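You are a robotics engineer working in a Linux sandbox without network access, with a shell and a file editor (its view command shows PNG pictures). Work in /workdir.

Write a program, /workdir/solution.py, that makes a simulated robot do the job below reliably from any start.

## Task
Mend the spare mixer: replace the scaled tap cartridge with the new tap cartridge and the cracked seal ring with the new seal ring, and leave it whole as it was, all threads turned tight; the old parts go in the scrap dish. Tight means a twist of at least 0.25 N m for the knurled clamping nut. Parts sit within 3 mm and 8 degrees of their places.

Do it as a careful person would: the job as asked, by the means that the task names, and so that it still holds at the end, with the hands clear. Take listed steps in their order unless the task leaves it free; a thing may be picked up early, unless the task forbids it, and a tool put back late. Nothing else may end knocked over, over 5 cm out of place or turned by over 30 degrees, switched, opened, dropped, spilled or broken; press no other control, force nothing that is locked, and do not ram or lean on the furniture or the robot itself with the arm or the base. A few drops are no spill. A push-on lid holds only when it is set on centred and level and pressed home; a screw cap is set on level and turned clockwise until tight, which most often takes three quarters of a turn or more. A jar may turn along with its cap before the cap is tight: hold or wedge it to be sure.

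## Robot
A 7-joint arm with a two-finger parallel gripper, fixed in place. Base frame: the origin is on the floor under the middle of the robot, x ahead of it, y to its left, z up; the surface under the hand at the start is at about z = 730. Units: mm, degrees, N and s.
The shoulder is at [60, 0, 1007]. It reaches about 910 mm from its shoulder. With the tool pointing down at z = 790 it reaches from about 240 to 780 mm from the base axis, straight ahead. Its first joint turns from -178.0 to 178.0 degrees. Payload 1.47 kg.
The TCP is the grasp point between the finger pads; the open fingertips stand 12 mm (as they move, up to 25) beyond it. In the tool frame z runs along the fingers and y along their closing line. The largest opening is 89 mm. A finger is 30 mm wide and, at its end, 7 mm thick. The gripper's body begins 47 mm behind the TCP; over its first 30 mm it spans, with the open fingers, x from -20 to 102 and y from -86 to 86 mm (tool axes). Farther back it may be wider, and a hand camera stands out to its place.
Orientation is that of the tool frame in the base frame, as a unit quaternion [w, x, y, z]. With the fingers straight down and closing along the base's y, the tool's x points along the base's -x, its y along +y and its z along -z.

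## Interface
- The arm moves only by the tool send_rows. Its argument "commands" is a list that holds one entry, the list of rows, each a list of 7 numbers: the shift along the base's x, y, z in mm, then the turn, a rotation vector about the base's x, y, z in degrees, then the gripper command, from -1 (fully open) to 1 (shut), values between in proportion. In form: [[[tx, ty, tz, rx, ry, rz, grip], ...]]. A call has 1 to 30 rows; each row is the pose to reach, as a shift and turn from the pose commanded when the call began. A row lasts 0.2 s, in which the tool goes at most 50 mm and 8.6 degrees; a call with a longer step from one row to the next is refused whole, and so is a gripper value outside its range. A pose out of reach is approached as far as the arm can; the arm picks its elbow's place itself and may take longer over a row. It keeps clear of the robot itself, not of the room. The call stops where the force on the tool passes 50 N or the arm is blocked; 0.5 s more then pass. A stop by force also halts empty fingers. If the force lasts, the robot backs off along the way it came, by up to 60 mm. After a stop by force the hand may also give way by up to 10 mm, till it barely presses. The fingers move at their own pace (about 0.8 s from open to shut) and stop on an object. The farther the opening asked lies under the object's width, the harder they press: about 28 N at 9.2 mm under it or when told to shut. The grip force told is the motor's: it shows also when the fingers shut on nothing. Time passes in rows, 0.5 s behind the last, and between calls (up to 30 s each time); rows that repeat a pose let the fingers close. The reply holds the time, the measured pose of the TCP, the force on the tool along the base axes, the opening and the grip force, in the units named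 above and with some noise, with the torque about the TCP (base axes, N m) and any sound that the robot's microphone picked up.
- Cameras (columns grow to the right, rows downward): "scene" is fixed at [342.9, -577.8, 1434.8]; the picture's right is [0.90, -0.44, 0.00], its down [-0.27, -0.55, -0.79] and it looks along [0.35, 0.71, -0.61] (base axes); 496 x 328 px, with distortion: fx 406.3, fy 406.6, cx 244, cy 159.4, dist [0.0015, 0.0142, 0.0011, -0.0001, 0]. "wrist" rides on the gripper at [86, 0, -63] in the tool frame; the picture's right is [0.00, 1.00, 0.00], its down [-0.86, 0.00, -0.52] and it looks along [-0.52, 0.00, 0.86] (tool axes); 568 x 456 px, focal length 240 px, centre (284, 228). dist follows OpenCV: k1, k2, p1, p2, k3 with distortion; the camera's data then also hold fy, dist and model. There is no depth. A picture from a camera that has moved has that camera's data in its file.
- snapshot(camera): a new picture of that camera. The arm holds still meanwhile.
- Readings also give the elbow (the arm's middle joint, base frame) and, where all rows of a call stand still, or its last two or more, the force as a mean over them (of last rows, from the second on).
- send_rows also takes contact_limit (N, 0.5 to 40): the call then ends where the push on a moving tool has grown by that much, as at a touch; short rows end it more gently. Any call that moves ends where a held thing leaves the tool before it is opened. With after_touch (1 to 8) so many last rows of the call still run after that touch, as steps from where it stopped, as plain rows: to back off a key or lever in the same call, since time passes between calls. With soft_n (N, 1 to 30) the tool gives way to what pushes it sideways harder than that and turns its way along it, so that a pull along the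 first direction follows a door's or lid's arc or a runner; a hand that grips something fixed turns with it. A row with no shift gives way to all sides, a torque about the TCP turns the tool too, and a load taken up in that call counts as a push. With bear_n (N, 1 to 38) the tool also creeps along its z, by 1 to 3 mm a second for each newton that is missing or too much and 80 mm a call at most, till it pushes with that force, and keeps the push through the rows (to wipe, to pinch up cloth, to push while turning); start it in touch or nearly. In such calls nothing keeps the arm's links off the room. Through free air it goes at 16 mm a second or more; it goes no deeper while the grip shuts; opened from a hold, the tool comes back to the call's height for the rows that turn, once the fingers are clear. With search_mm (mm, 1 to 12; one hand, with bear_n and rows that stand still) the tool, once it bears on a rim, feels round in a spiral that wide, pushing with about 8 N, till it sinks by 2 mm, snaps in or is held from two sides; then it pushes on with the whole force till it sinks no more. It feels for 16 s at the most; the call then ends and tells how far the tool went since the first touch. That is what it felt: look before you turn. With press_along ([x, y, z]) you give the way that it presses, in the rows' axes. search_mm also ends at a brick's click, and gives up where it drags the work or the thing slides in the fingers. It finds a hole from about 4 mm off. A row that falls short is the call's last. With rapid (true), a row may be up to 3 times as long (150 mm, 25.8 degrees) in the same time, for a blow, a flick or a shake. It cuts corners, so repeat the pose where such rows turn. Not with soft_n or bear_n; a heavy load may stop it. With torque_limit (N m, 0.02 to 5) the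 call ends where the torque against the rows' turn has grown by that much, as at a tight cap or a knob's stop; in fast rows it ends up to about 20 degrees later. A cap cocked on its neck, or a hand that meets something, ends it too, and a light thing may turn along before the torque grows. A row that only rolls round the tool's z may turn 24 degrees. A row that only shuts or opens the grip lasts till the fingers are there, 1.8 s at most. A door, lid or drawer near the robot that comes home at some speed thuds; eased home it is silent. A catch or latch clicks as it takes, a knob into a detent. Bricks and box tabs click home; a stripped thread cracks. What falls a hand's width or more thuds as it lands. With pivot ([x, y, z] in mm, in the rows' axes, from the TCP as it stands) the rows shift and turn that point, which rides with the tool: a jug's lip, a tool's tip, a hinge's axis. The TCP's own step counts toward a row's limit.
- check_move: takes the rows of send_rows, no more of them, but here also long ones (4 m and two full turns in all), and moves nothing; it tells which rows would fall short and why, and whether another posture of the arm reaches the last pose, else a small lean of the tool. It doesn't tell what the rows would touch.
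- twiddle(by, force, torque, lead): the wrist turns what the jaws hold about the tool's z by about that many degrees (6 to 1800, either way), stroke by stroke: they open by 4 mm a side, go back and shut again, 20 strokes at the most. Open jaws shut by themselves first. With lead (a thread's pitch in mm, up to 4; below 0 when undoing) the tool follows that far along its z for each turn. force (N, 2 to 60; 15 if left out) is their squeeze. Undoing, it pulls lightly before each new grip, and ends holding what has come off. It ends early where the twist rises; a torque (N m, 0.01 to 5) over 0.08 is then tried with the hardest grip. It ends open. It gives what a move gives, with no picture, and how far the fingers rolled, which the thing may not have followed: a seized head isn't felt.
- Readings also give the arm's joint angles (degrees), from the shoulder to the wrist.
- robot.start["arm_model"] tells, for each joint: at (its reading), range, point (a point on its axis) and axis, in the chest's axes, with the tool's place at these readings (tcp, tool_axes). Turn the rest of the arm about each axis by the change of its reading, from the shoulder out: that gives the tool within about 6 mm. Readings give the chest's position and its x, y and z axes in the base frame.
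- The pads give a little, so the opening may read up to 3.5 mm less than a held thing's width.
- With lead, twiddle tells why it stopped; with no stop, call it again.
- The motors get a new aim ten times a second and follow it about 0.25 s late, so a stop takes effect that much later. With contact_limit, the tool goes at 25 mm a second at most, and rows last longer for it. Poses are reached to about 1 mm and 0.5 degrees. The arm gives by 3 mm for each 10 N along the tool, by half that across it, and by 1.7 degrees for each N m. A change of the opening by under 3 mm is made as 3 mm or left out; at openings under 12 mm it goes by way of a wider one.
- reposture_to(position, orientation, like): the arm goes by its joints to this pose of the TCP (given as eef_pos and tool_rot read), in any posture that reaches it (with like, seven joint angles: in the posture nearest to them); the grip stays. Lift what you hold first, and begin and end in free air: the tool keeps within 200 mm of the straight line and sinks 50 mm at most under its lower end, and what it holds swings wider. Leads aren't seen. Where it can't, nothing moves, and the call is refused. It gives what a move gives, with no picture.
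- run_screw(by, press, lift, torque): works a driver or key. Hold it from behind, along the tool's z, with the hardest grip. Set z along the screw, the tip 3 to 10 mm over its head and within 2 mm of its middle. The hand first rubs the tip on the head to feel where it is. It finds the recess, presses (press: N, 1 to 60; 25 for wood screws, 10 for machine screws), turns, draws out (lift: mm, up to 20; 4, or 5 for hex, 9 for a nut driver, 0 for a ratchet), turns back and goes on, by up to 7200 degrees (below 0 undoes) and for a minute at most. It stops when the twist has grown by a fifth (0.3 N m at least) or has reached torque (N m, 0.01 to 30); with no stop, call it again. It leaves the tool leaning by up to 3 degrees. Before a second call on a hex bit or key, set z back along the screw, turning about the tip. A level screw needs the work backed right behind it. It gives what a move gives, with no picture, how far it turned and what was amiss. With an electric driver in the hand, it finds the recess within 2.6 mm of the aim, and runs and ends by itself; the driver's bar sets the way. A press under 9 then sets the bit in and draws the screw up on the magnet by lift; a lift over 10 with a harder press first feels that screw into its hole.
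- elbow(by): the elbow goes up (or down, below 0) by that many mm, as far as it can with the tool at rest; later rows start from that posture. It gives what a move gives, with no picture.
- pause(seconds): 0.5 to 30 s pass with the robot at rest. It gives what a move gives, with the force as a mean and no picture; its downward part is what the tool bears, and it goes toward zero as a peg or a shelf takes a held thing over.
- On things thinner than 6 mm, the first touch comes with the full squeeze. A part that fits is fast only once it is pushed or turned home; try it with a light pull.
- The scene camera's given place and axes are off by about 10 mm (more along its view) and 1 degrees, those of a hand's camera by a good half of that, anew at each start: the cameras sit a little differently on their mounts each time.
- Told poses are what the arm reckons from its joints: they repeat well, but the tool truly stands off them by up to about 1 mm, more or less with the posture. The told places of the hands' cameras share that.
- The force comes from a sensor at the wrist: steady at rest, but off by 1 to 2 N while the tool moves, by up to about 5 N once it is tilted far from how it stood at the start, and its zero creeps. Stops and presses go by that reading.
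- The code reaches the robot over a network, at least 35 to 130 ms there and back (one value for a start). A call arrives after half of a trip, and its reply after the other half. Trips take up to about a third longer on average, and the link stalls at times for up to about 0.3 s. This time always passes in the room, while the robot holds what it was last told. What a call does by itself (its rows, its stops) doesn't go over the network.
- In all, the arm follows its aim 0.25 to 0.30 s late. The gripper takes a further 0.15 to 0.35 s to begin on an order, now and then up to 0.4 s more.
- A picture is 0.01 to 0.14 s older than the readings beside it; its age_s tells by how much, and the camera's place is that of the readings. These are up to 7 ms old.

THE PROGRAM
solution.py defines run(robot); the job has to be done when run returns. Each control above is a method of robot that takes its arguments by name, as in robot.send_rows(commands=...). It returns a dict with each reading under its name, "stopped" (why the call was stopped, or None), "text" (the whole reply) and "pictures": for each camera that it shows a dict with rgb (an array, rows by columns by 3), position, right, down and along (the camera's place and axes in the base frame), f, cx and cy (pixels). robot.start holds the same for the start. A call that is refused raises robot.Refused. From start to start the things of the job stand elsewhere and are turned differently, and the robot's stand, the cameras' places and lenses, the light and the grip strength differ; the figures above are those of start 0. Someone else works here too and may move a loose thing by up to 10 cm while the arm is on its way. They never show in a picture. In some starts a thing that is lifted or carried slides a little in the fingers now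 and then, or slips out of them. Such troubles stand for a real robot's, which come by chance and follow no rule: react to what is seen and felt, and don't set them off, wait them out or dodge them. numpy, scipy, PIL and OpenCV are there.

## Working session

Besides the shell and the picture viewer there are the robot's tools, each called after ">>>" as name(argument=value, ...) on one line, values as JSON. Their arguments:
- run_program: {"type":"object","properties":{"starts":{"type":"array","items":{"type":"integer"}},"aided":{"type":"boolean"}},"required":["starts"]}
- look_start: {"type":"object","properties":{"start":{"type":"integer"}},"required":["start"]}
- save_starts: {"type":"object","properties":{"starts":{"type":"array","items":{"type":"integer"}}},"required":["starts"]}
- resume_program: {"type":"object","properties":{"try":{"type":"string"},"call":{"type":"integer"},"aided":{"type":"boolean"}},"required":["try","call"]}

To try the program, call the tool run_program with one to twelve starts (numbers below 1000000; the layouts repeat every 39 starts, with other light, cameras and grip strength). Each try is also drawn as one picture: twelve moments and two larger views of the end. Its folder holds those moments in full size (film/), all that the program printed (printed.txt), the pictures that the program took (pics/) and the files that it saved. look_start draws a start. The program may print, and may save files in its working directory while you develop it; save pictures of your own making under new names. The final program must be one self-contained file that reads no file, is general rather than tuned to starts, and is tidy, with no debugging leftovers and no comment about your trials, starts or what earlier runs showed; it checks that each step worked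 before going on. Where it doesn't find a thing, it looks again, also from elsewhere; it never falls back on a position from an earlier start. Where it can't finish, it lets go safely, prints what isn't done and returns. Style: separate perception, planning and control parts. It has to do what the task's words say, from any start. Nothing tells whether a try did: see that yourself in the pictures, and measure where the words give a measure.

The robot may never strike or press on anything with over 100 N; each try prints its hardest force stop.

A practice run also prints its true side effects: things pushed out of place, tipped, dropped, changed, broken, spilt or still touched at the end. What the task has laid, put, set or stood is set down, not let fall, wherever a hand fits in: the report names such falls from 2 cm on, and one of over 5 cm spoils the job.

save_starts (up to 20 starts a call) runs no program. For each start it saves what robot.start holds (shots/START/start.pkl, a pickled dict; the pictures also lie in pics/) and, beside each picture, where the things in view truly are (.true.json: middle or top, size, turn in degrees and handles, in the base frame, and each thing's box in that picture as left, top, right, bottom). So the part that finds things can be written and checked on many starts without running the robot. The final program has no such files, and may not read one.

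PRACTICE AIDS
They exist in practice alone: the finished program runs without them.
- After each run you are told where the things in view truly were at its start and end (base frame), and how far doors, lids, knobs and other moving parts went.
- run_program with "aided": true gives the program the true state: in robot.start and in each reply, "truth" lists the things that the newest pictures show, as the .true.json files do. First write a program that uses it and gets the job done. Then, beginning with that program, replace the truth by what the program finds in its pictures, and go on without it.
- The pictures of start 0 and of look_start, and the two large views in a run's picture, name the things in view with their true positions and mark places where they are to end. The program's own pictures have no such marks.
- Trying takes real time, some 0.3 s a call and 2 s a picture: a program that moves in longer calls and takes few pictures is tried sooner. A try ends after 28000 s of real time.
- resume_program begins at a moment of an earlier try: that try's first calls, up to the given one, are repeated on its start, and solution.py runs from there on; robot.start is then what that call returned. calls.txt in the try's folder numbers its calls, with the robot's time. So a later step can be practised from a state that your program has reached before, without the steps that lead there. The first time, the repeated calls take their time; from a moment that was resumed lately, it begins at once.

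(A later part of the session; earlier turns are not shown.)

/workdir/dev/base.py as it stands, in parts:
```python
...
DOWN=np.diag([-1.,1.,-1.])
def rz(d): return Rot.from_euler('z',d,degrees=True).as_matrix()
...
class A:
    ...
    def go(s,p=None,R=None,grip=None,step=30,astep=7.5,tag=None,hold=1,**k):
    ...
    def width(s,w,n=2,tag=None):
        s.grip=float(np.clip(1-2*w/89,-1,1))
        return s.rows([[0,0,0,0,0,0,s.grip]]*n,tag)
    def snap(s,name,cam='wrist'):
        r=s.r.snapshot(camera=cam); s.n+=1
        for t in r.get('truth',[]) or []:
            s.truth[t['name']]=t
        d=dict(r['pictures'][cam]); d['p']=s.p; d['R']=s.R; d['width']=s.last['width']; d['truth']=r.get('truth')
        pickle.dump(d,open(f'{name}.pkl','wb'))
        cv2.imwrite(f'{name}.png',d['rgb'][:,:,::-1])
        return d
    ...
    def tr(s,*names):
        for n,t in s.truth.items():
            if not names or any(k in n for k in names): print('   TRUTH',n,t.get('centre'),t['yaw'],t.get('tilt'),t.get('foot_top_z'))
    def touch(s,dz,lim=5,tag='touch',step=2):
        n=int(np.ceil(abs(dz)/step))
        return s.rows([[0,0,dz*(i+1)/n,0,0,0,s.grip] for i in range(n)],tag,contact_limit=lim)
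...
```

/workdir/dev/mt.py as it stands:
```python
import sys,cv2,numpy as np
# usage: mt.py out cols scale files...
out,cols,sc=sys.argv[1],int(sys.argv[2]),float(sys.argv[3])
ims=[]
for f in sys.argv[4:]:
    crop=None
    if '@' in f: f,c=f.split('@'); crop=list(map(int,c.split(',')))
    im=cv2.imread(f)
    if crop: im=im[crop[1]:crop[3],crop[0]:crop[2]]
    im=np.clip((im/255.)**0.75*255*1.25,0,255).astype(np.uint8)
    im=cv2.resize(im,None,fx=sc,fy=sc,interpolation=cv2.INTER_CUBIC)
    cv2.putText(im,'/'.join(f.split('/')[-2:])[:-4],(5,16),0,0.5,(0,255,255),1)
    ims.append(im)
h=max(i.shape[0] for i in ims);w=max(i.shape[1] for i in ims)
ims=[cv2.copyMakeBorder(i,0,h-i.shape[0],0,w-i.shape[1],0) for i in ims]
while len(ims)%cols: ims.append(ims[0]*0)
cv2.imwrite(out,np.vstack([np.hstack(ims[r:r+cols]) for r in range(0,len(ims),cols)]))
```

>>> resume_program(try="runs/016_start1", call=93, aided=true)

```text
start 1: the program ran to its end; ended at 221 s after 50 calls; force stops 0; side effects: seal ring is still touched; picture: runs/018_start1/film.png
truly, at the start (base frame, mm): new tap cartridge middle [714.0, 239.0, 764.0], turned -175.0 degrees; new seal ring middle [506.0, 96.0, 734.0], turned 70.0 degrees; dome cover middle [615.0, 8.0, 854.0], turned -90.0 degrees; tap handle middle [615.0, -31.0, 889.0], turned -90.0 degrees; scrap dish top [632.0, -182.0, 734.0], turned -67.0 degrees
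truly, at the end (base frame, mm): new tap cartridge middle [614.0, 7.0, 862.0], turned 100.0 degrees; new seal ring middle [617.0, 7.0, 873.0], turned 68.0 degrees; knurled clamping nut middle [430.0, 181.0, 742.0], turned -99.0 degrees; dome cover middle [431.0, 60.0, 750.0], turned -90.0 degrees; tap handle middle [431.0, -99.0, 743.0], turned -90.0 degrees; scaled tap cartridge middle [638.0, -208.0, 768.0], turned 1.0 degrees; cracked seal ring middle [615.0, 8.0, 836.0], turned -90.0 degrees; scrap dish top [632.0, -182.0, 734.0], turned -67.0 degrees; scrap dish middle [632.0, -182.0, 744.0], turned -67.0 degrees; tap leaflet middle [862.0, -129.0, 863.0], turned -88.0 degrees
1]
chest axes: [[1.0, 0.0, 0.0], [0.0, 1.0, 0.0], [0.0, 0.0, 1.0]]
[12 pre] p=[614.4   7.7 906.7] y=180.0 F=[ 0.4  0.4 -0.9] Tz=0.01 w=34.3 g=28 j7=6 
   TRUTH new tap cartridge [614.0, 9.0, 887.0] 99.0 1 [853.0, 921.0]
[14 touch] p=[615.4   6.9 883.4] y=180.0 F=[ 3.1 -0.7  0.2] Tz=0.02 w=34.3 g=28 j7=6 stopped in row 20: the force on the tool changed by as much as was asked
   TRUTH new tap cartridge [615.0, 8.0, 864.0] 99.0 1 [829.0, 898.0]
   TRUTH new tap cartridge [614.0, 8.0, 862.0] 99.0 4 [827.0, 898.0]
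[22 grip] p=[505.5  96.5 756.3] y=-90.1 F=[0.2 0.4 1.3] Tz=0.01 w=21.4 g=28 j7=-65 
   TRUTH new seal ring [615.0, 7.0, 897.0] 68.0 1 [893.0, 902.0]
[27 touch] p=[615.3   7.7 917.6] y=-90.1 F=[ 0.5  0.3 -0.5] Tz=0.01 w=36.3 g=29 j7=-83 
   TRUTH new seal ring [616.0, 7.0, 895.0] 68.0 1 [891.0, 900.0]
[29 touch] p=[615.1   7.7 915.7] y=-90.1 F=[ 0.4  0.4 -0.5] Tz=0.02 w=37.8 g=28 j7=-83 
   TRUTH new seal ring [617.0, 7.0, 894.0] 68.0 1 [889.0, 898.0]
[31 touch] p=[615.1   7.6 913.4] y=-90.1 F=[ 0.6  0.4 -0.5] Tz=0.01 w=38.6 g=28 j7=-83 
   TRUTH new seal ring [617.0, 7.0, 892.0] 68.0 1 [887.0, 896.0]
[33 touch] p=[615.2   7.7 911.7] y=-90.1 F=[ 0.5  0.4 -0.4] Tz=0.01 w=39.4 g=28 j7=-83 
   TRUTH new seal ring [617.0, 8.0, 890.0] 68.0 1 [885.0, 894.0]
[35 touch] p=[615.2   7.9 909.6] y=-90.1 F=[ 0.5  0.6 -0.4] Tz=0.0 w=39.4 g=28 j7=-83 
   TRUTH new seal ring [617.0, 8.0, 888.0] 68.0 1 [883.0, 892.0]
[37 touch] p=[615.2   7.6 907.5] y=-90.1 F=[ 0.7  0.3 -0.6] Tz=0.01 w=39.4 g=28 j7=-83 
   TRUTH new seal ring [617.0, 8.0, 885.0] 68.0 1 [881.0, 890.0]
[39 touch] p=[615.    7.9 906.1] y=-90.1 F=[ 0.5  0.4 -0.6] Tz=0.02 w=39.8 g=28 j7=-83 
   TRUTH new seal ring [617.0, 8.0, 884.0] 68.0 1 [880.0, 889.0]
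[41 touch] p=[615.3   7.7 904.1] y=-90.1 F=[ 0.7  0.5 -0.4] Tz=0.02 w=39.8 g=28 j7=-83 
   TRUTH new seal ring [617.0, 8.0, 882.0] 68.0 1 [878.0, 886.0]
[43 touch] p=[615.    7.9 901.6] y=-90.1 F=[ 0.5  0.6 -0.3] Tz=0.01 w=40.6 g=28 j7=-83 
   TRUTH new seal ring [617.0, 7.0, 880.0] 68.0 1 [875.0, 884.0]
[45 touch] p=[615.    7.8 899.4] y=-90.1 F=[ 0.5  0.6 -0.7] Tz=0.02 w=41.0 g=29 j7=-83 
   TRUTH new seal ring [617.0, 7.0, 878.0] 68.0 1 [873.0, 882.0]
[47 touch] p=[615.    7.6 897.7] y=-90.1 F=[ 0.5  0.5 -0.5] Tz=0.02 w=41.0 g=27 j7=-83 
   TRUTH new seal ring [617.0, 7.0, 876.0] 68.0 1 [871.0, 880.0]
[49 touch] p=[615.2   7.5 895.3] y=-90.1 F=[ 0.5  0.4 -0.3] Tz=0.01 w=41.0 g=28 j7=-83 
   TRUTH new seal ring [617.0, 7.0, 873.0] 68.0 1 [868.0, 878.0]
```

```bash
cd /workdir; R=$(ls -d runs/*|tail -1); echo $R; head -12 $R/printed.txt; python3 dev/mt.py tmp/b.png 7 1.3 $(for f in $R/k*.png; do echo $f@180,170,390,380; done)
```

```text
runs/018_start1
[7 dn] p=[714.  238.8 783.6] y=-93.6 F=[ 0.6  0.4 -0.6] Tz=0.01 w=59.7 g=0 j7=-53 
[8 grip] p=[714.1 238.7 783.7] y=-93.6 F=[ 0.7  0.4 -0.3] Tz=0.01 w=34.3 g=28 j7=-53 
!! None 327.0, 97.1, 1096.0]
out of reach, approached as far as the arm can: row 10 (row 10: the arm is stretched; short by 18.0 mm and 0.0 degrees)
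joints allow a turn about the tool's z of: [240.0, -110.0]
chest position: [-0.0, -0.0, 1007.1]
chest axes: [[1.0, 0.0, 0.0], [0.0, 1.0, 0.0], [0.0, 0.0, 1.0]]
[12 pre] p=[614.4   7.7 906.7] y=180.0 F=[ 0.4  0.4 -0.9] Tz=0.01 w=34.3 g=28 j7=6 
   TRUTH new tap cartridge [614.0, 9.0, 887.0] 99.0 1 [853.0, 921.0]
[14 touch] p=[615.4   6.9 883.4] y=180.0 F=[ 3.1 -0.7  0.2] Tz=0.02 w=34.3 g=28 j7=6 stopped in row 20: the force on the tool changed by as much as was asked
   TRUTH new tap cartridge [615.0, 8.0, 864.0] 99.0 1 [829.0, 898.0]
   TRUTH new tap cartridge [614.0, 8.0, 862.0] 99.0 4 [827.0, 898.0]
```

View /workdir/tmp/b.png

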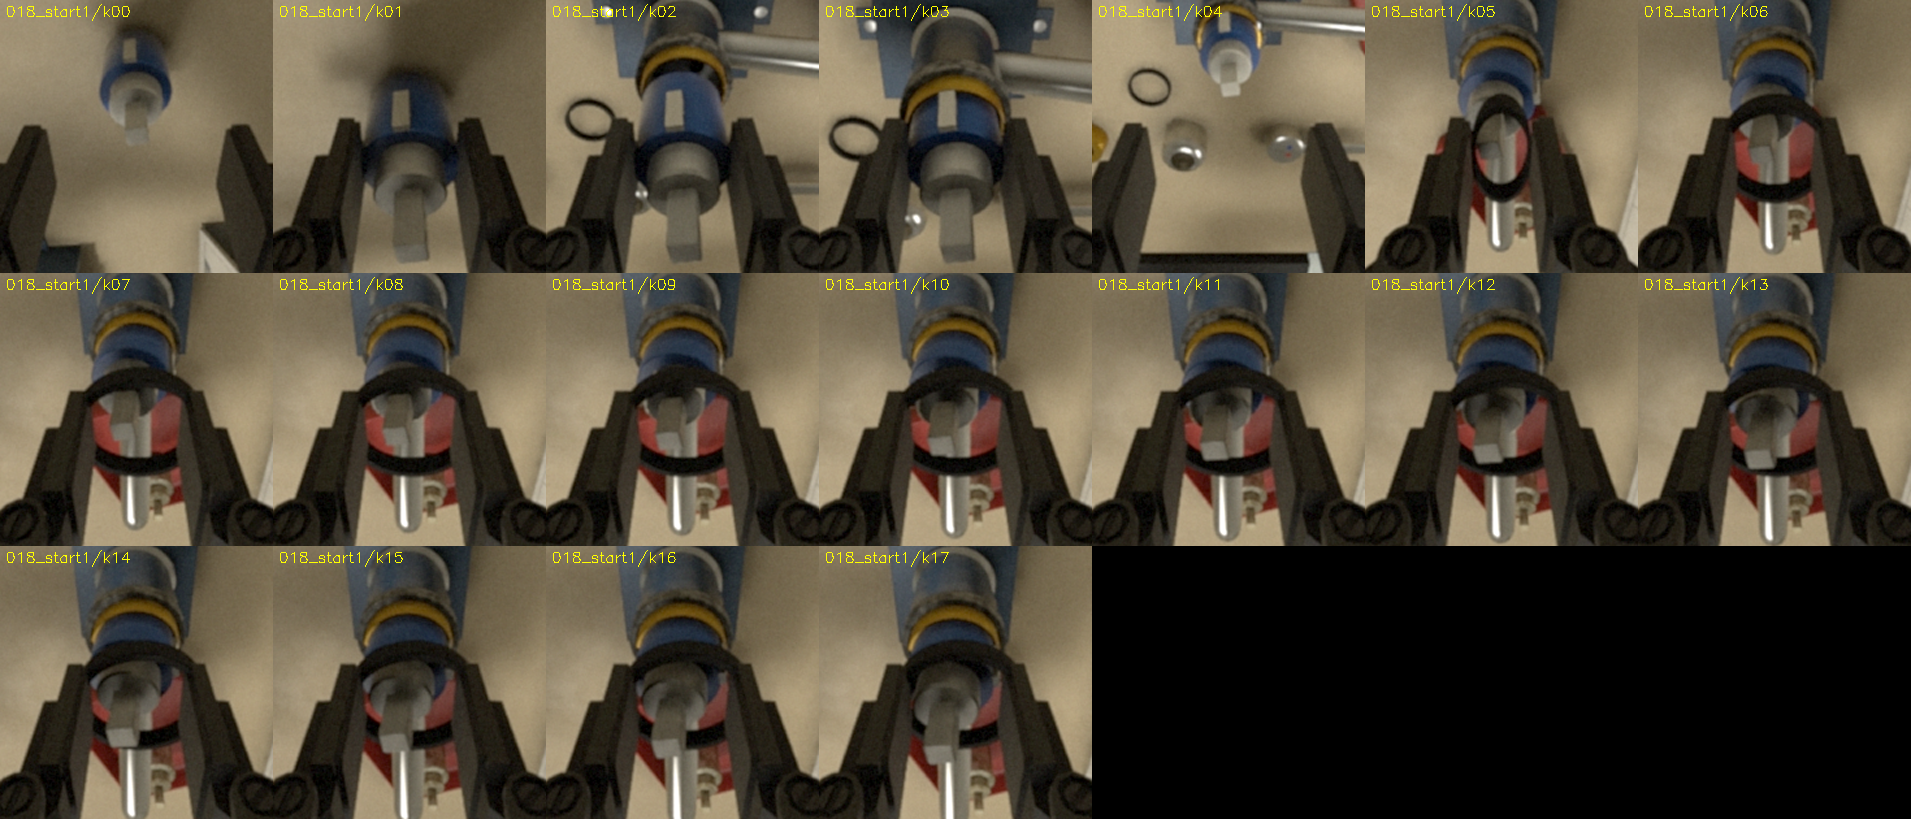

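```bash
cd /workdir; ls; ls dev runs; cat dev/base.py; cat dev/e8.py; cat dev/e12.py
```

```text
dev
pics
runs
shots
solution.py
start0
tmp
dev:
base.py
e1.py
e10.py
e11.py
e12.py
e2.py
e3.py
e4.py
e5.py
e6.py
e7.py
e8.py
e9.py
mt.py

runs:
002_start1
004_start0
005_start0
006_start0
007_start0
008_start0
009_start0
010_start0
011_start1
012_start1
013_start1
014_start1
015_start1
016_start1
017_start1
018_start1
import numpy as np, cv2, pickle
from scipy.spatial.transform import Rotation as Rot
np.set_printoptions(precision=1,suppress=True,linewidth=200)
DOWN=np.diag([-1.,1.,-1.])
def rz(d): return Rot.from_euler('z',d,degrees=True).as_matrix()
def ry(d): return Rot.from_euler('y',d,degrees=True).as_matrix()
def rx(d): return Rot.from_euler('x',d,degrees=True).as_matrix()
def qmat(q): return Rot.from_quat([q[1],q[2],q[3],q[0]]).as_matrix()
def wrap(a): return (a+180)%360-180
def yawof(R):
    M=R@DOWN.T
    return np.degrees(np.arctan2(M[1,0],M[0,0]))
class A:
    def __init__(s,robot,grip=-1):
        s.r=robot; s.last=robot.start; s.grip=grip; s.n=0
        s.truth={}
        s.upd(robot.start); s.sync()
    def sync(s): s.cp=s.p.copy(); s.cR=s.R.copy()
    def upd(s,r,tag=None):
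        s.last=r; s.n+=1
        s.p=np.array(r['eef_pos'],float); s.R=qmat(r['tool_rot']); s.F=np.array(r['contact_force']); s.w=r['width']
        for t in r.get('truth',[]) or []:
            s.truth[t['name']]=t
        if tag is not None:
            extra=[l for l in r['text'].split('\n') if not l.split(':')[0] in ('time_s','eef_pos','tool_rot','contact_force','wrist_torque','width','gripper_force','elbow','chest position','chest axes','joint angles','mean force') and not l.startswith('joints allow')]
            print(f"[{s.n-1} {tag}] p={s.p} y={yawof(s.R):.1f} F={s.F} Tz={r['wrist_torque'][2]} w={r['width']} g={r['gripper_force']:.0f} j7={r['joint angles'][6]:.0f}",' | '.join(e.split('; the commanded')[0] for e in extra)[:300])
        return r
    def rows(s,rows,tag=None,**k):
        rows=np.array(rows,float)
        r=s.upd(s.r.send_rows(commands=[rows.tolist()],**k),tag)
        if r['stopped'] or 'soft_n' in k or 'bear_n' in k or 'out of reach' in r['text']:
            d=rows[-1,:3]
            if r['stopped'] and "row's line" in r['stopped'] and np.linalg.norm(d)>0.1 and not rows[:,3:6].any():
                s.cp=s.cp+d*np.dot(s.p-s.cp,d)/np.dot(d,d)
            else: s.sync()
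        else:
            s.cp=s.cp+rows[-1,:3]; s.cR=Rot.from_rotvec(rows[-1,3:6],degrees=True).as_matrix()@s.cR
        return r
    def go(s,p=None,R=None,grip=None,step=30,astep=7.5,tag=None,hold=1,**k):
        p=s.cp if p is None else np.array(p,float); R=s.cR if R is None else R
        if grip is not None: s.grip=grip
        while True:
            d=p-s.cp; w=Rot.from_matrix(R@s.cR.T).as_rotvec(degrees=True)
            n=int(max(1,np.ceil(np.linalg.norm(d)/step),np.ceil(np.linalg.norm(w)/astep)))
            m=min(n,30-hold)
            rows=[[*(d*(i+1)/n),*(w*(i+1)/n),s.grip] for i in range(m)]
            if m==n: rows+=[rows[-1]]*hold
            r=s.rows(rows,tag,**k)
            if (r['stopped'] or 'out of reach' in r['text']) and not tag: print('!!',r['stopped'],r['text'][-300:])
            if m==n or r['stopped'] or 'out of reach' in r['text']: return r
    def roll(s,deg,dz=0,step=20,tag=None,**k):
        n=int(np.ceil(abs(deg)/step))
        return s.rows([[0,0,dz*(i+1)/n,0,0,deg*(i+1)/n,s.grip] for i in range(n)],tag,**k)
    def width(s,w,n=2,tag=None):
        s.grip=float(np.clip(1-2*w/89,-1,1))
        return s.rows([[0,0,0,0,0,0,s.grip]]*n,tag)
    def snap(s,name,cam='wrist'):
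        r=s.r.snapshot(camera=cam); s.n+=1
        for t in r.get('truth',[]) or []:
            s.truth[t['name']]=t
        d=dict(r['pictures'][cam]); d['p']=s.p; d['R']=s.R; d['width']=s.last['width']; d['truth']=r.get('truth')
        pickle.dump(d,open(f'{name}.pkl','wb'))
        cv2.imwrite(f'{name}.png',d['rgb'][:,:,::-1])
        return d
    def look(s,target,dist,yaw=0,pitch=0,**k):
        R=rz(yaw)@ry(-(pitch-31.1))@DOWN
        ax=R@np.array([-0.517,0,0.856])
        cam=np.array(target)-ax*dist
        return s.go(cam-R@np.array([86,0,-63]),R,**k)
    def tr(s,*names):
        for n,t in s.truth.items():
            if not names or any(k in n for k in names): print('   TRUTH',n,t.get('centre'),t['yaw'],t.get('tilt'),t.get('foot_top_z'))
    def touch(s,dz,lim=5,tag='touch',step=2):
        n=int(np.ceil(abs(dz)/step))
        return s.rows([[0,0,dz*(i+1)/n,0,0,0,s.grip] for i in range(n)],tag,contact_limit=lim)
    def rep(s,p,yaw,j7):
        q=Rot.from_matrix(rz(yaw)@DOWN).as_quat()
        az=np.degrees(np.arctan2(p[1],p[0]))
        s.upd(s.r.reposture_to(position=list(map(float,p)),orientation=[q[3],*q[:3]],like=[az,0,0,80,0,80,j7]),'rep'); s.cp=np.array(p,float); s.cR=rz(yaw)@DOWN
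def run(robot):
    a=A(robot); T=a.truth
    mx,my=T['dome cover']['centre'][:2]
    R=rz(-90)@DOWN
    def over(x,y,z=965): a.go([*a.cp[:2],z]); a.go([x,y,z],R)
    def park(x,y,z,w):
        over(x,y); a.go([x,y,z+8]); a.touch(-20,3,tag=None); a.width(w); a.go([x,y,850])
    def pull(tag):
        a.go(a.cp+[0,0,12],step=2,tag=tag)
        a.go([mx,my,965],step=15)
    a.rep([mx,my,1000],-90,-90)
    a.width(66); a.go([mx,my,901]); a.width(0,tag='handle'); pull('pull')
    park(430,-60,755,66)
    over(mx,my); a.width(74); a.go([mx,my,862]); a.width(0,tag='dome'); pull('pull')
    park(430,60,758,74)
    over(mx,my); a.width(66); a.go([mx,my,869]);
    a.roll(-230,tag='back')
    for k in range(4):
        a.width(0,tag='grip')
        a.roll(280,1.5*280/360,tag='undo',step=15)
        if k<3:
            a.width(58); a.roll(-280)
    pull('pull')
    park(430,180,757,66)
    over(mx,my); a.width(40); a.go([mx,my,930],rz(-180)@DOWN); a.snap('a2'); a.width(55); a.go([mx,my,876]); a.width(0,tag='cart'); a.snap('a3')
    for i in range(10): a.go(a.cp+[0,0,3],step=1.5,tag='pull')
    a.go([mx,my,965],step=15,tag='up'); a.snap('a4'); a.tr('scaled','crack')
    dx,dy=T['scrap dish'].get('top',T['scrap dish'].get('centre'))[:2]
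    park(dx+5,dy-25,790,55); a.snap('a5'); a.tr('scaled')
    over(mx,my); a.width(89); a.go([mx,my,900]); a.snap('b0')
    a.look([mx,my,845],130,-90,65); a.snap('b1')
    a.look([mx,my,845],130,-30,65); a.snap('b2')
    a.look([mx,my,845],150,-90,0); a.snap('b3')
    over(mx,my,950)
def run(robot):
    a=A(robot); a.snap('z','scene'); T=a.truth
    mx,my=615,7.6
    R=rz(-90)@DOWN
    cx,cy=714,239; cyaw=-175
    # rib direction = yaw-90; tool yaw such that rib faces away from camera
    ty=cyaw-90
    a.go([cx,cy,965]); a.roll(ty+90); a.width(60); a.go([cx,cy,830]); a.snap('k00'); a.go([cx,cy,784],tag='dn'); a.width(0,tag='grip'); a.snap('k01')
    a.go([cx,cy,980],step=20); a.go([mx,my,980],rz(-180)@DOWN); a.go([mx,my,908],tag='pre'); a.snap('k02'); a.tr('new tap')
    a.touch(-40,6,step=1.5); a.snap('k03'); a.tr('new tap')
    a.width(55); a.go([mx,my,965]); a.snap('k04'); a.tr('new tap')
    x,y=506,96
    a.go([x,y,965],R); a.width(60); a.go([x,y,756]); a.width(0,tag='grip'); a.go([x,y,965],step=20); a.go([mx,my,965]); a.go([mx,my,920]); a.snap('k05'); a.tr('new seal')
    for i in range(12):
        r=a.touch(-2,4,step=1); a.snap(f'k{i+6:02d}'); a.tr('new seal')
        if r['stopped']: break
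```

View /workdir/start0/pics/000_scene.png

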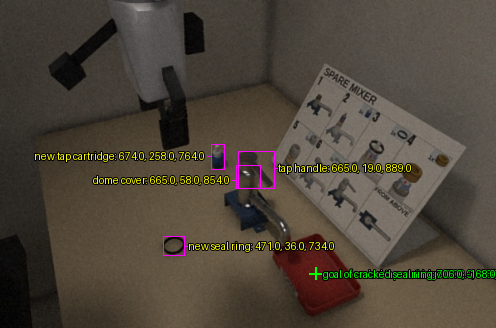

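View /workdir/start0/pics/000_wrist.png

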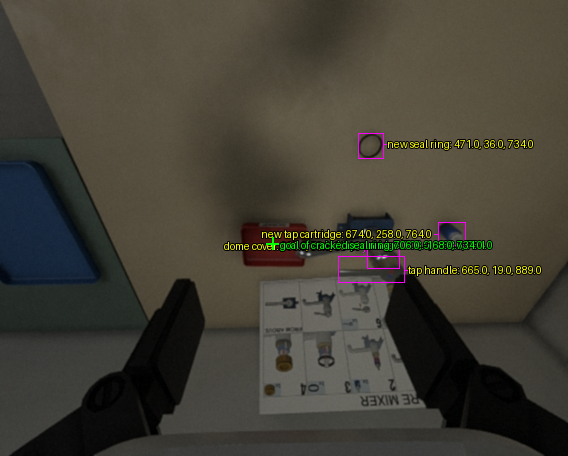

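```bash
cd /workdir; cat dev/mt.py; ls runs/016_start1 runs/018_start1 runs/012_start1; cat shots/1/pics/000_wrist.true.json | head -150; tail -30 runs/016_start1/calls.txt
```

```text
import sys,cv2,numpy as np
# usage: mt.py out cols scale files...
out,cols,sc=sys.argv[1],int(sys.argv[2]),float(sys.argv[3])
ims=[]
for f in sys.argv[4:]:
    crop=None
    if '@' in f: f,c=f.split('@'); crop=list(map(int,c.split(',')))
    im=cv2.imread(f)
    if crop: im=im[crop[1]:crop[3],crop[0]:crop[2]]
    im=np.clip((im/255.)**0.75*255*1.25,0,255).astype(np.uint8)
    im=cv2.resize(im,None,fx=sc,fy=sc,interpolation=cv2.INTER_CUBIC)
    cv2.putText(im,'/'.join(f.split('/')[-2:])[:-4],(5,16),0,0.5,(0,255,255),1)
    ims.append(im)
h=max(i.shape[0] for i in ims);w=max(i.shape[1] for i in ims)
ims=[cv2.copyMakeBorder(i,0,h-i.shape[0],0,w-i.shape[1],0) for i in ims]
while len(ims)%cols: ims.append(ims[0]*0)
cv2.imwrite(out,np.vstack([np.hstack(ims[r:r+cols]) for r in range(0,len(ims),cols)]))
runs/012_start1:
a0.pkl
a0.png
a1.pkl
a1.png
a2.pkl
a2.png
a3.pkl
a3.png
a4.pkl
a4.png
calls.txt
film
film.png
pics
printed.txt
solution.py
u0.pkl
u0.png
u1.pkl
u1.png
u2.pkl
u2.png
u3.pkl
u3.png

runs/016_start1:
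a2.pkl
a2.png
a3.pkl
a3.png
a4.pkl
a4.png
a5.pkl
a5.png
b0.pkl
b0.png
b1.pkl
b1.png
b2.pkl
b2.png
b3.pkl
b3.png
calls.txt
film
film.png
pics
printed.txt
solution.py

runs/018_start1:
calls.txt
film
film.png
k00.pkl
k00.png
k01.pkl
k01.png
k02.pkl
k02.png
k03.pkl
k03.png
k04.pkl
k04.png
k05.pkl
k05.png
k06.pkl
k06.png
k07.pkl
k07.png
k08.pkl
k08.png
k09.pkl
k09.png
k10.pkl
k10.png
k11.pkl
k11.png
k12.pkl
k12.png
k13.pkl
k13.png
k14.pkl
k14.png
k15.pkl
k15.png
k16.pkl
k16.png
k17.pkl
k17.png
pics
printed.txt
solution.py
z.pkl
z.png
{"time_s": 0.0, "things": [{"name": "new tap cartridge", "centre": [714.0, 239.0, 764.0], "size": [35.0, 37.0, 68.0], "yaw": -175.0, "tilt": 0, "foot_top_z": [730.0, 798.0], "box": [444, 272, 468, 296]}, {"name": "new seal ring", "centre": [506.0, 96.0, 734.0], "size": [47.0, 47.0, 8.0], "yaw": 70.0, "tilt": 0, "foot_top_z": [730.0, 738.0], "box": [411, 200, 434, 220]}, {"name": "dome cover", "centre": [615.0, 8.0, 854.0], "size": [53.0, 53.0, 41.0], "yaw": -90.0, "tilt": 0, "foot_top_z": [834.0, 875.0], "box": [378, 266, 408, 293]}, {"name": "tap handle", "centre": [615.0, -31.0, 889.0], "size": [122.0, 44.0, 26.0], "yaw": -90.0, "tilt": 0, "foot_top_z": [876.0, 902.0], "box": [352, 281, 399, 300]}, {"name": "scrap dish", "top": [632.0, -182.0, 734.0], "size": [154.0, 114.0], "yaw": -67.0}]}64 127.9 s send_rows
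65 129.1 s send_rows
66 130.2 s send_rows
67 131.4 s send_rows
68 132.6 s send_rows
69 133.8 s send_rows
70 134.9 s send_rows
71 136.1 s send_rows
72 137.7 s send_rows
73 137.7 s snapshot
74 138.7 s send_rows
75 141.9 s send_rows
76 143.9 s send_rows
77 145.8 s send_rows
78 147.4 s send_rows
79 148.8 s send_rows
80 148.8 s snapshot
81 150.4 s send_rows
82 153.0 s send_rows
83 154.5 s send_rows
84 155.9 s send_rows
85 156.0 s snapshot
86 157.8 s send_rows
87 157.8 s snapshot
88 160.2 s send_rows
89 160.3 s snapshot
90 163.5 s send_rows
91 163.5 s snapshot
92 164.7 s send_rows
93 166.5 s send_rows
```

```bash
cd /workdir; python3 dev/mt.py tmp/m.png 3 1.0 runs/016_start1/a2.png runs/016_start1/a3.png runs/016_start1/b0.png runs/016_start1/b1.png runs/016_start1/b2.png runs/016_start1/b3.png
```

```text
(no output)
```

View /workdir/tmp/m.png

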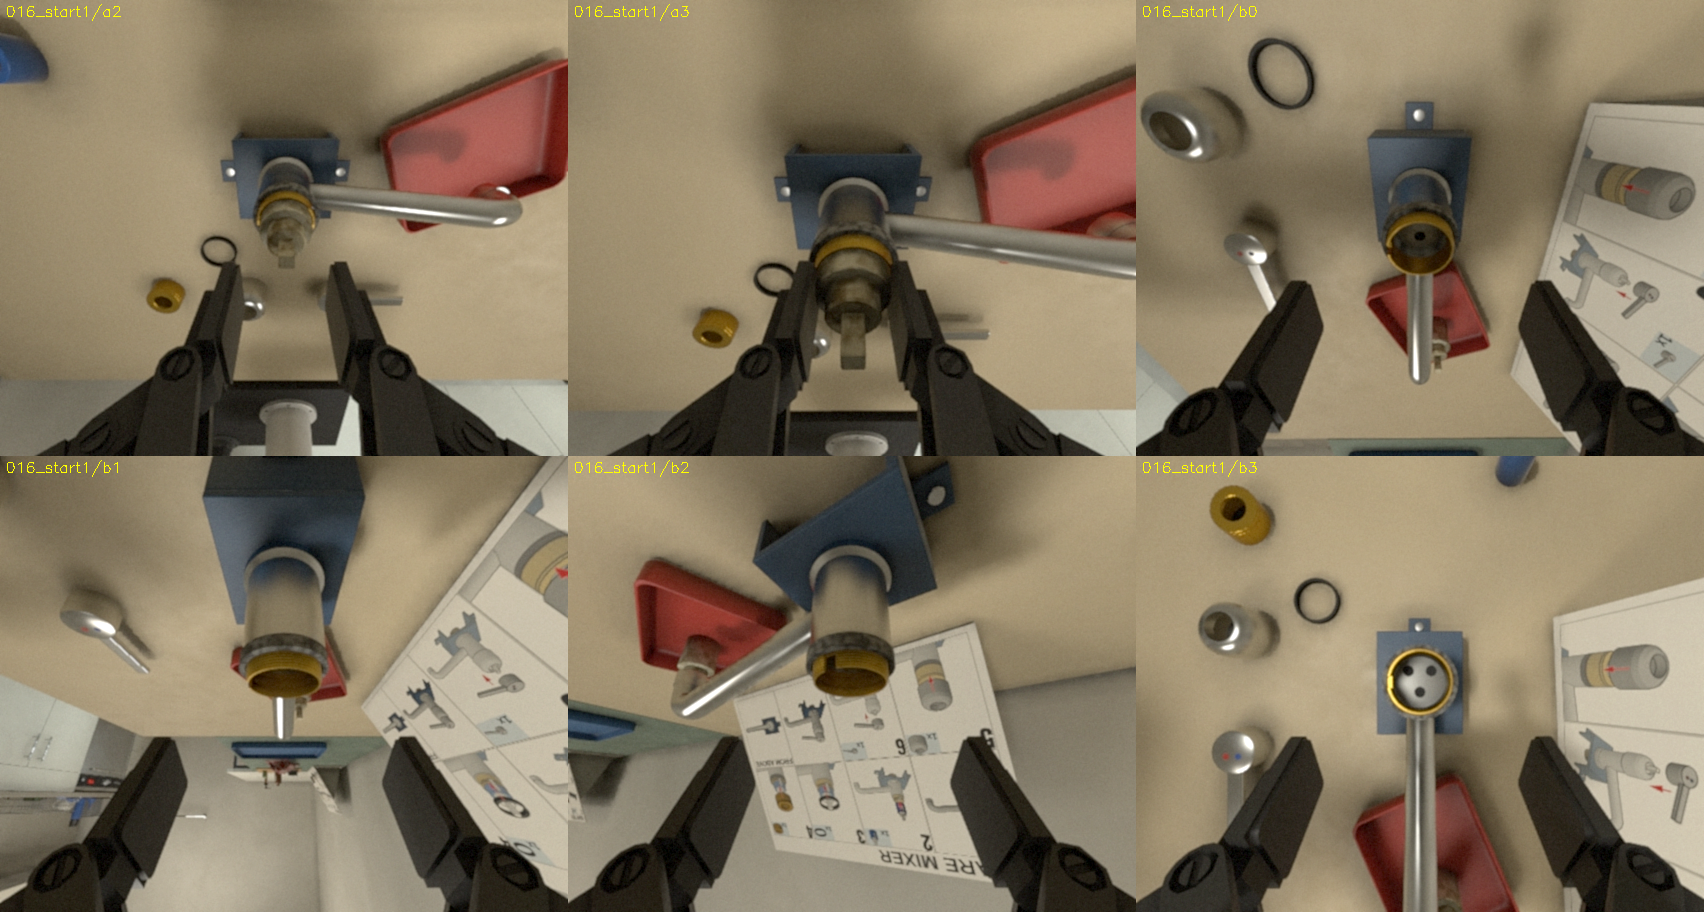

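```bash
cd /workdir; cat > dev/e13.py <<'E'
def run(robot):
    a=A(robot); a.snap('z','scene'); T=a.truth
    mx,my=615,7.6
    R=rz(-90)@DOWN
    a.width(24); a.go([mx+16.2,my,885],R,tag='pre'); a.snap('k00')
    a.touch(-26,5,step=2); a.snap('k01'); a.tr('crack')
    a.width(17,tag='w17'); a.width(24); a.width(15,tag='w15'); a.width(24); a.width(14,tag='w14'); a.snap('k02'); a.tr('crack')
    for i in range(8):
        r=a.go(a.cp+[0,0,2],step=1,tag='up'); a.snap(f'k{i+3:02d}'); a.tr('crack')
        if r['stopped']: break
    a.width(0,tag='shut'); a.snap('k20'); a.tr('crack')
    a.go(a.cp+[0,0,10],step=2,tag='up'); a.snap('k21'); a.tr('crack')
    a.go(a.cp+[0,0,60],step=10,tag='up'); a.snap('k22'); a.tr('crack')
E
cat dev/base.py dev/e13.py > solution.py
```

```text
(no output)
```

>>> resume_program(try="runs/016_start1", call=93, aided=true)

```text
start 1: the program ran to its end; ended at 196 s after 34 calls; force stops 0; side effects: none; picture: runs/019_start1/film.png
truly, at the start (base frame, mm): new tap cartridge middle [714.0, 239.0, 764.0], turned -175.0 degrees; new seal ring middle [506.0, 96.0, 734.0], turned 70.0 degrees; dome cover middle [615.0, 8.0, 854.0], turned -90.0 degrees; tap handle middle [615.0, -31.0, 889.0], turned -90.0 degrees; scrap dish top [632.0, -182.0, 734.0], turned -67.0 degrees
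truly, at the end (base frame, mm): new seal ring middle [506.0, 96.0, 734.0], turned 70.0 degrees; knurled clamping nut middle [430.0, 181.0, 742.0], turned -99.0 degrees; dome cover middle [431.0, 60.0, 750.0], turned -90.0 degrees; tap handle middle [431.0, -99.0, 743.0], turned -90.0 degrees; scaled tap cartridge middle [638.0, -208.0, 768.0], turned 1.0 degrees; cracked seal ring middle [614.0, 8.0, 836.0], turned -91.0 degrees; scrap dish top [632.0, -182.0, 734.0], turned -67.0 degrees; scrap dish middle [632.0, -182.0, 744.0], turned -67.0 degrees; tap leaflet middle [862.0, -129.0, 863.0], turned -88.0 degrees
[3 pre] p=[631.    8.  884.4] y=-90.2 F=[ 0.3  0.5 -0.4] Tz=0.02 w=23.8 g=0 j7=-86 
[5 touch] p=[631.    7.1 858.5] y=-90.2 F=[ 0.5  0.4 -0.5] Tz=0.03 w=23.8 g=0 j7=-86 
   TRUTH cracked seal ring [615.0, 8.0, 836.0] -90.0 0 [832.0, 840.0]
[7 w17] p=[631.    7.1 858.6] y=-90.2 F=[ 0.3  0.3 -0.3] Tz=0.02 w=16.8 g=0 j7=-86 
[9 w15] p=[631.    7.1 858.6] y=-90.2 F=[ 0.4  0.4 -0.3] Tz=0.02 w=14.8 g=0 j7=-86 
[11 w14] p=[631.1   7.  858.6] y=-90.1 F=[ 0.4  0.3 -0.3] Tz=0.02 w=13.7 g=0 j7=-86 
   TRUTH cracked seal ring [615.0, 8.0, 836.0] -90.0 0 [832.0, 840.0]
[13 up] p=[630.9   7.3 861.1] y=-90.2 F=[ 0.6  0.4 -0.6] Tz=0.01 w=13.7 g=0 j7=-86 
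   TRUTH cracked seal ring [615.0, 8.0, 836.0] -90.0 0 [832.0, 840.0]
[15 up] p=[630.9   6.9 863.1] y=-90.2 F=[ 0.5  0.5 -0.5] Tz=0.02 w=13.7 g=0 j7=-86 
   TRUTH cracked seal ring [614.0, 8.0, 836.0] -91.0 0 [832.0, 840.0]
[17 up] p=[630.5   7.1 864.9] y=-90.2 F=[ 0.5  0.4 -0.5] Tz=0.02 w=13.7 g=0 j7=-86 
   TRUTH cracked seal ring [614.0, 8.0, 836.0] -91.0 0 [832.0, 840.0]
[19 up] p=[630.9   7.4 866.8] y=-90.1 F=[ 0.2 -0.1 -0.6] Tz=0.01 w=13.7 g=0 j7=-86 
   TRUTH cracked seal ring [614.0, 8.0, 836.0] -91.0 0 [832.0, 840.0]
[21 up] p=[630.9   7.5 869. ] y=-90.2 F=[ 0.3  0.  -0.9] Tz=0.02 w=13.7 g=0 j7=-86 
   TRUTH cracked seal ring [614.0, 8.0, 836.0] -91.0 0 [832.0, 840.0]
[23 up] p=[630.8   7.5 871. ] y=-90.2 F=[ 0.4  0.2 -0.6] Tz=0.01 w=13.7 g=0 j7=-86 
   TRUTH cracked seal ring [614.0, 8.0, 836.0] -91.0 0 [832.0, 840.0]
[25 up] p=[630.4   7.4 873.1] y=-90.2 F=[ 0.5  0.5 -0.6] Tz=0.01 w=13.7 g=0 j7=-86 
   TRUTH cracked seal ring [614.0, 8.0, 836.0] -91.0 0 [832.0, 840.0]
[27 up] p=[630.3   7.2 874.9] y=-90.2 F=[ 0.3  0.4 -0.6] Tz=0.01 w=13.7 g=0 j7=-86 
   TRUTH cracked seal ring [614.0, 8.0, 836.0] -91.0 0 [832.0, 840.0]
[29 shut] p=[630.3   7.2 874.8] y=-90.2 F=[ 0.4  0.5 -0.5] Tz=0.01 w=0.0 g=22 j7=-86 
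   TRUTH cracked seal ring [614.0, 8.0, 836.0] -91.0 0 [832.0, 840.0]
[31 up] p=[631.5   7.4 884.6] y=-90.2 F=[ 0.4  0.4 -0.4] Tz=0.01 w=0.0 g=23 j7=-86 
   TRUTH cracked seal ring [614.0, 8.0, 836.0] -91.0 0 [832.0, 840.0]
[33 up] p=[630.7   7.3 945. ] y=-90.2 F=[ 0.3  0.4 -0.6] Tz=0.01 w=0.0 g=22 j7=-87 
   TRUTH cracked seal ring [614.0, 8.0, 836.0] -91.0 0 [832.0, 840.0]
```

```bash
cd /workdir; python3 dev/mt.py tmp/m.png 3 2.0 runs/019_start1/k0{0,1,2,6}.png@150,130,420,400 runs/019_start1/k2{0,1}.png@150,130,420,400
cat > dev/e13.py <<'E'
def run(robot):
    a=A(robot); a.snap('z','scene'); T=a.truth
    mx,my=615,7.6
    R=rz(-90)@DOWN
    a.width(24); a.go([mx+17,my,885],R,tag='pre'); a.snap('k00')
    a.touch(-26,5,step=2); a.snap('k01'); a.tr('crack')
    for w in (12,11,10,9,8,7,6,4,0):
        a.width(20); a.width(w,tag=f'w{w}')
        if a.last['gripper_force']>4: break
    a.snap('k02'); a.tr('crack')
    for i in range(8):
        r=a.go(a.cp+[0,0,2],step=1,tag='up'); a.snap(f'k{i+3:02d}'); a.tr('crack')
        if r['stopped']: break
    a.width(0,tag='shut'); a.snap('k20'); a.tr('crack')
    a.go(a.cp+[0,0,10],step=2,tag='up'); a.snap('k21'); a.tr('crack')
    a.go(a.cp+[0,0,60],step=10,tag='up'); a.snap('k22'); a.tr('crack')
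E
cat dev/base.py dev/e13.py > solution.py
```

```text
(no output)
```

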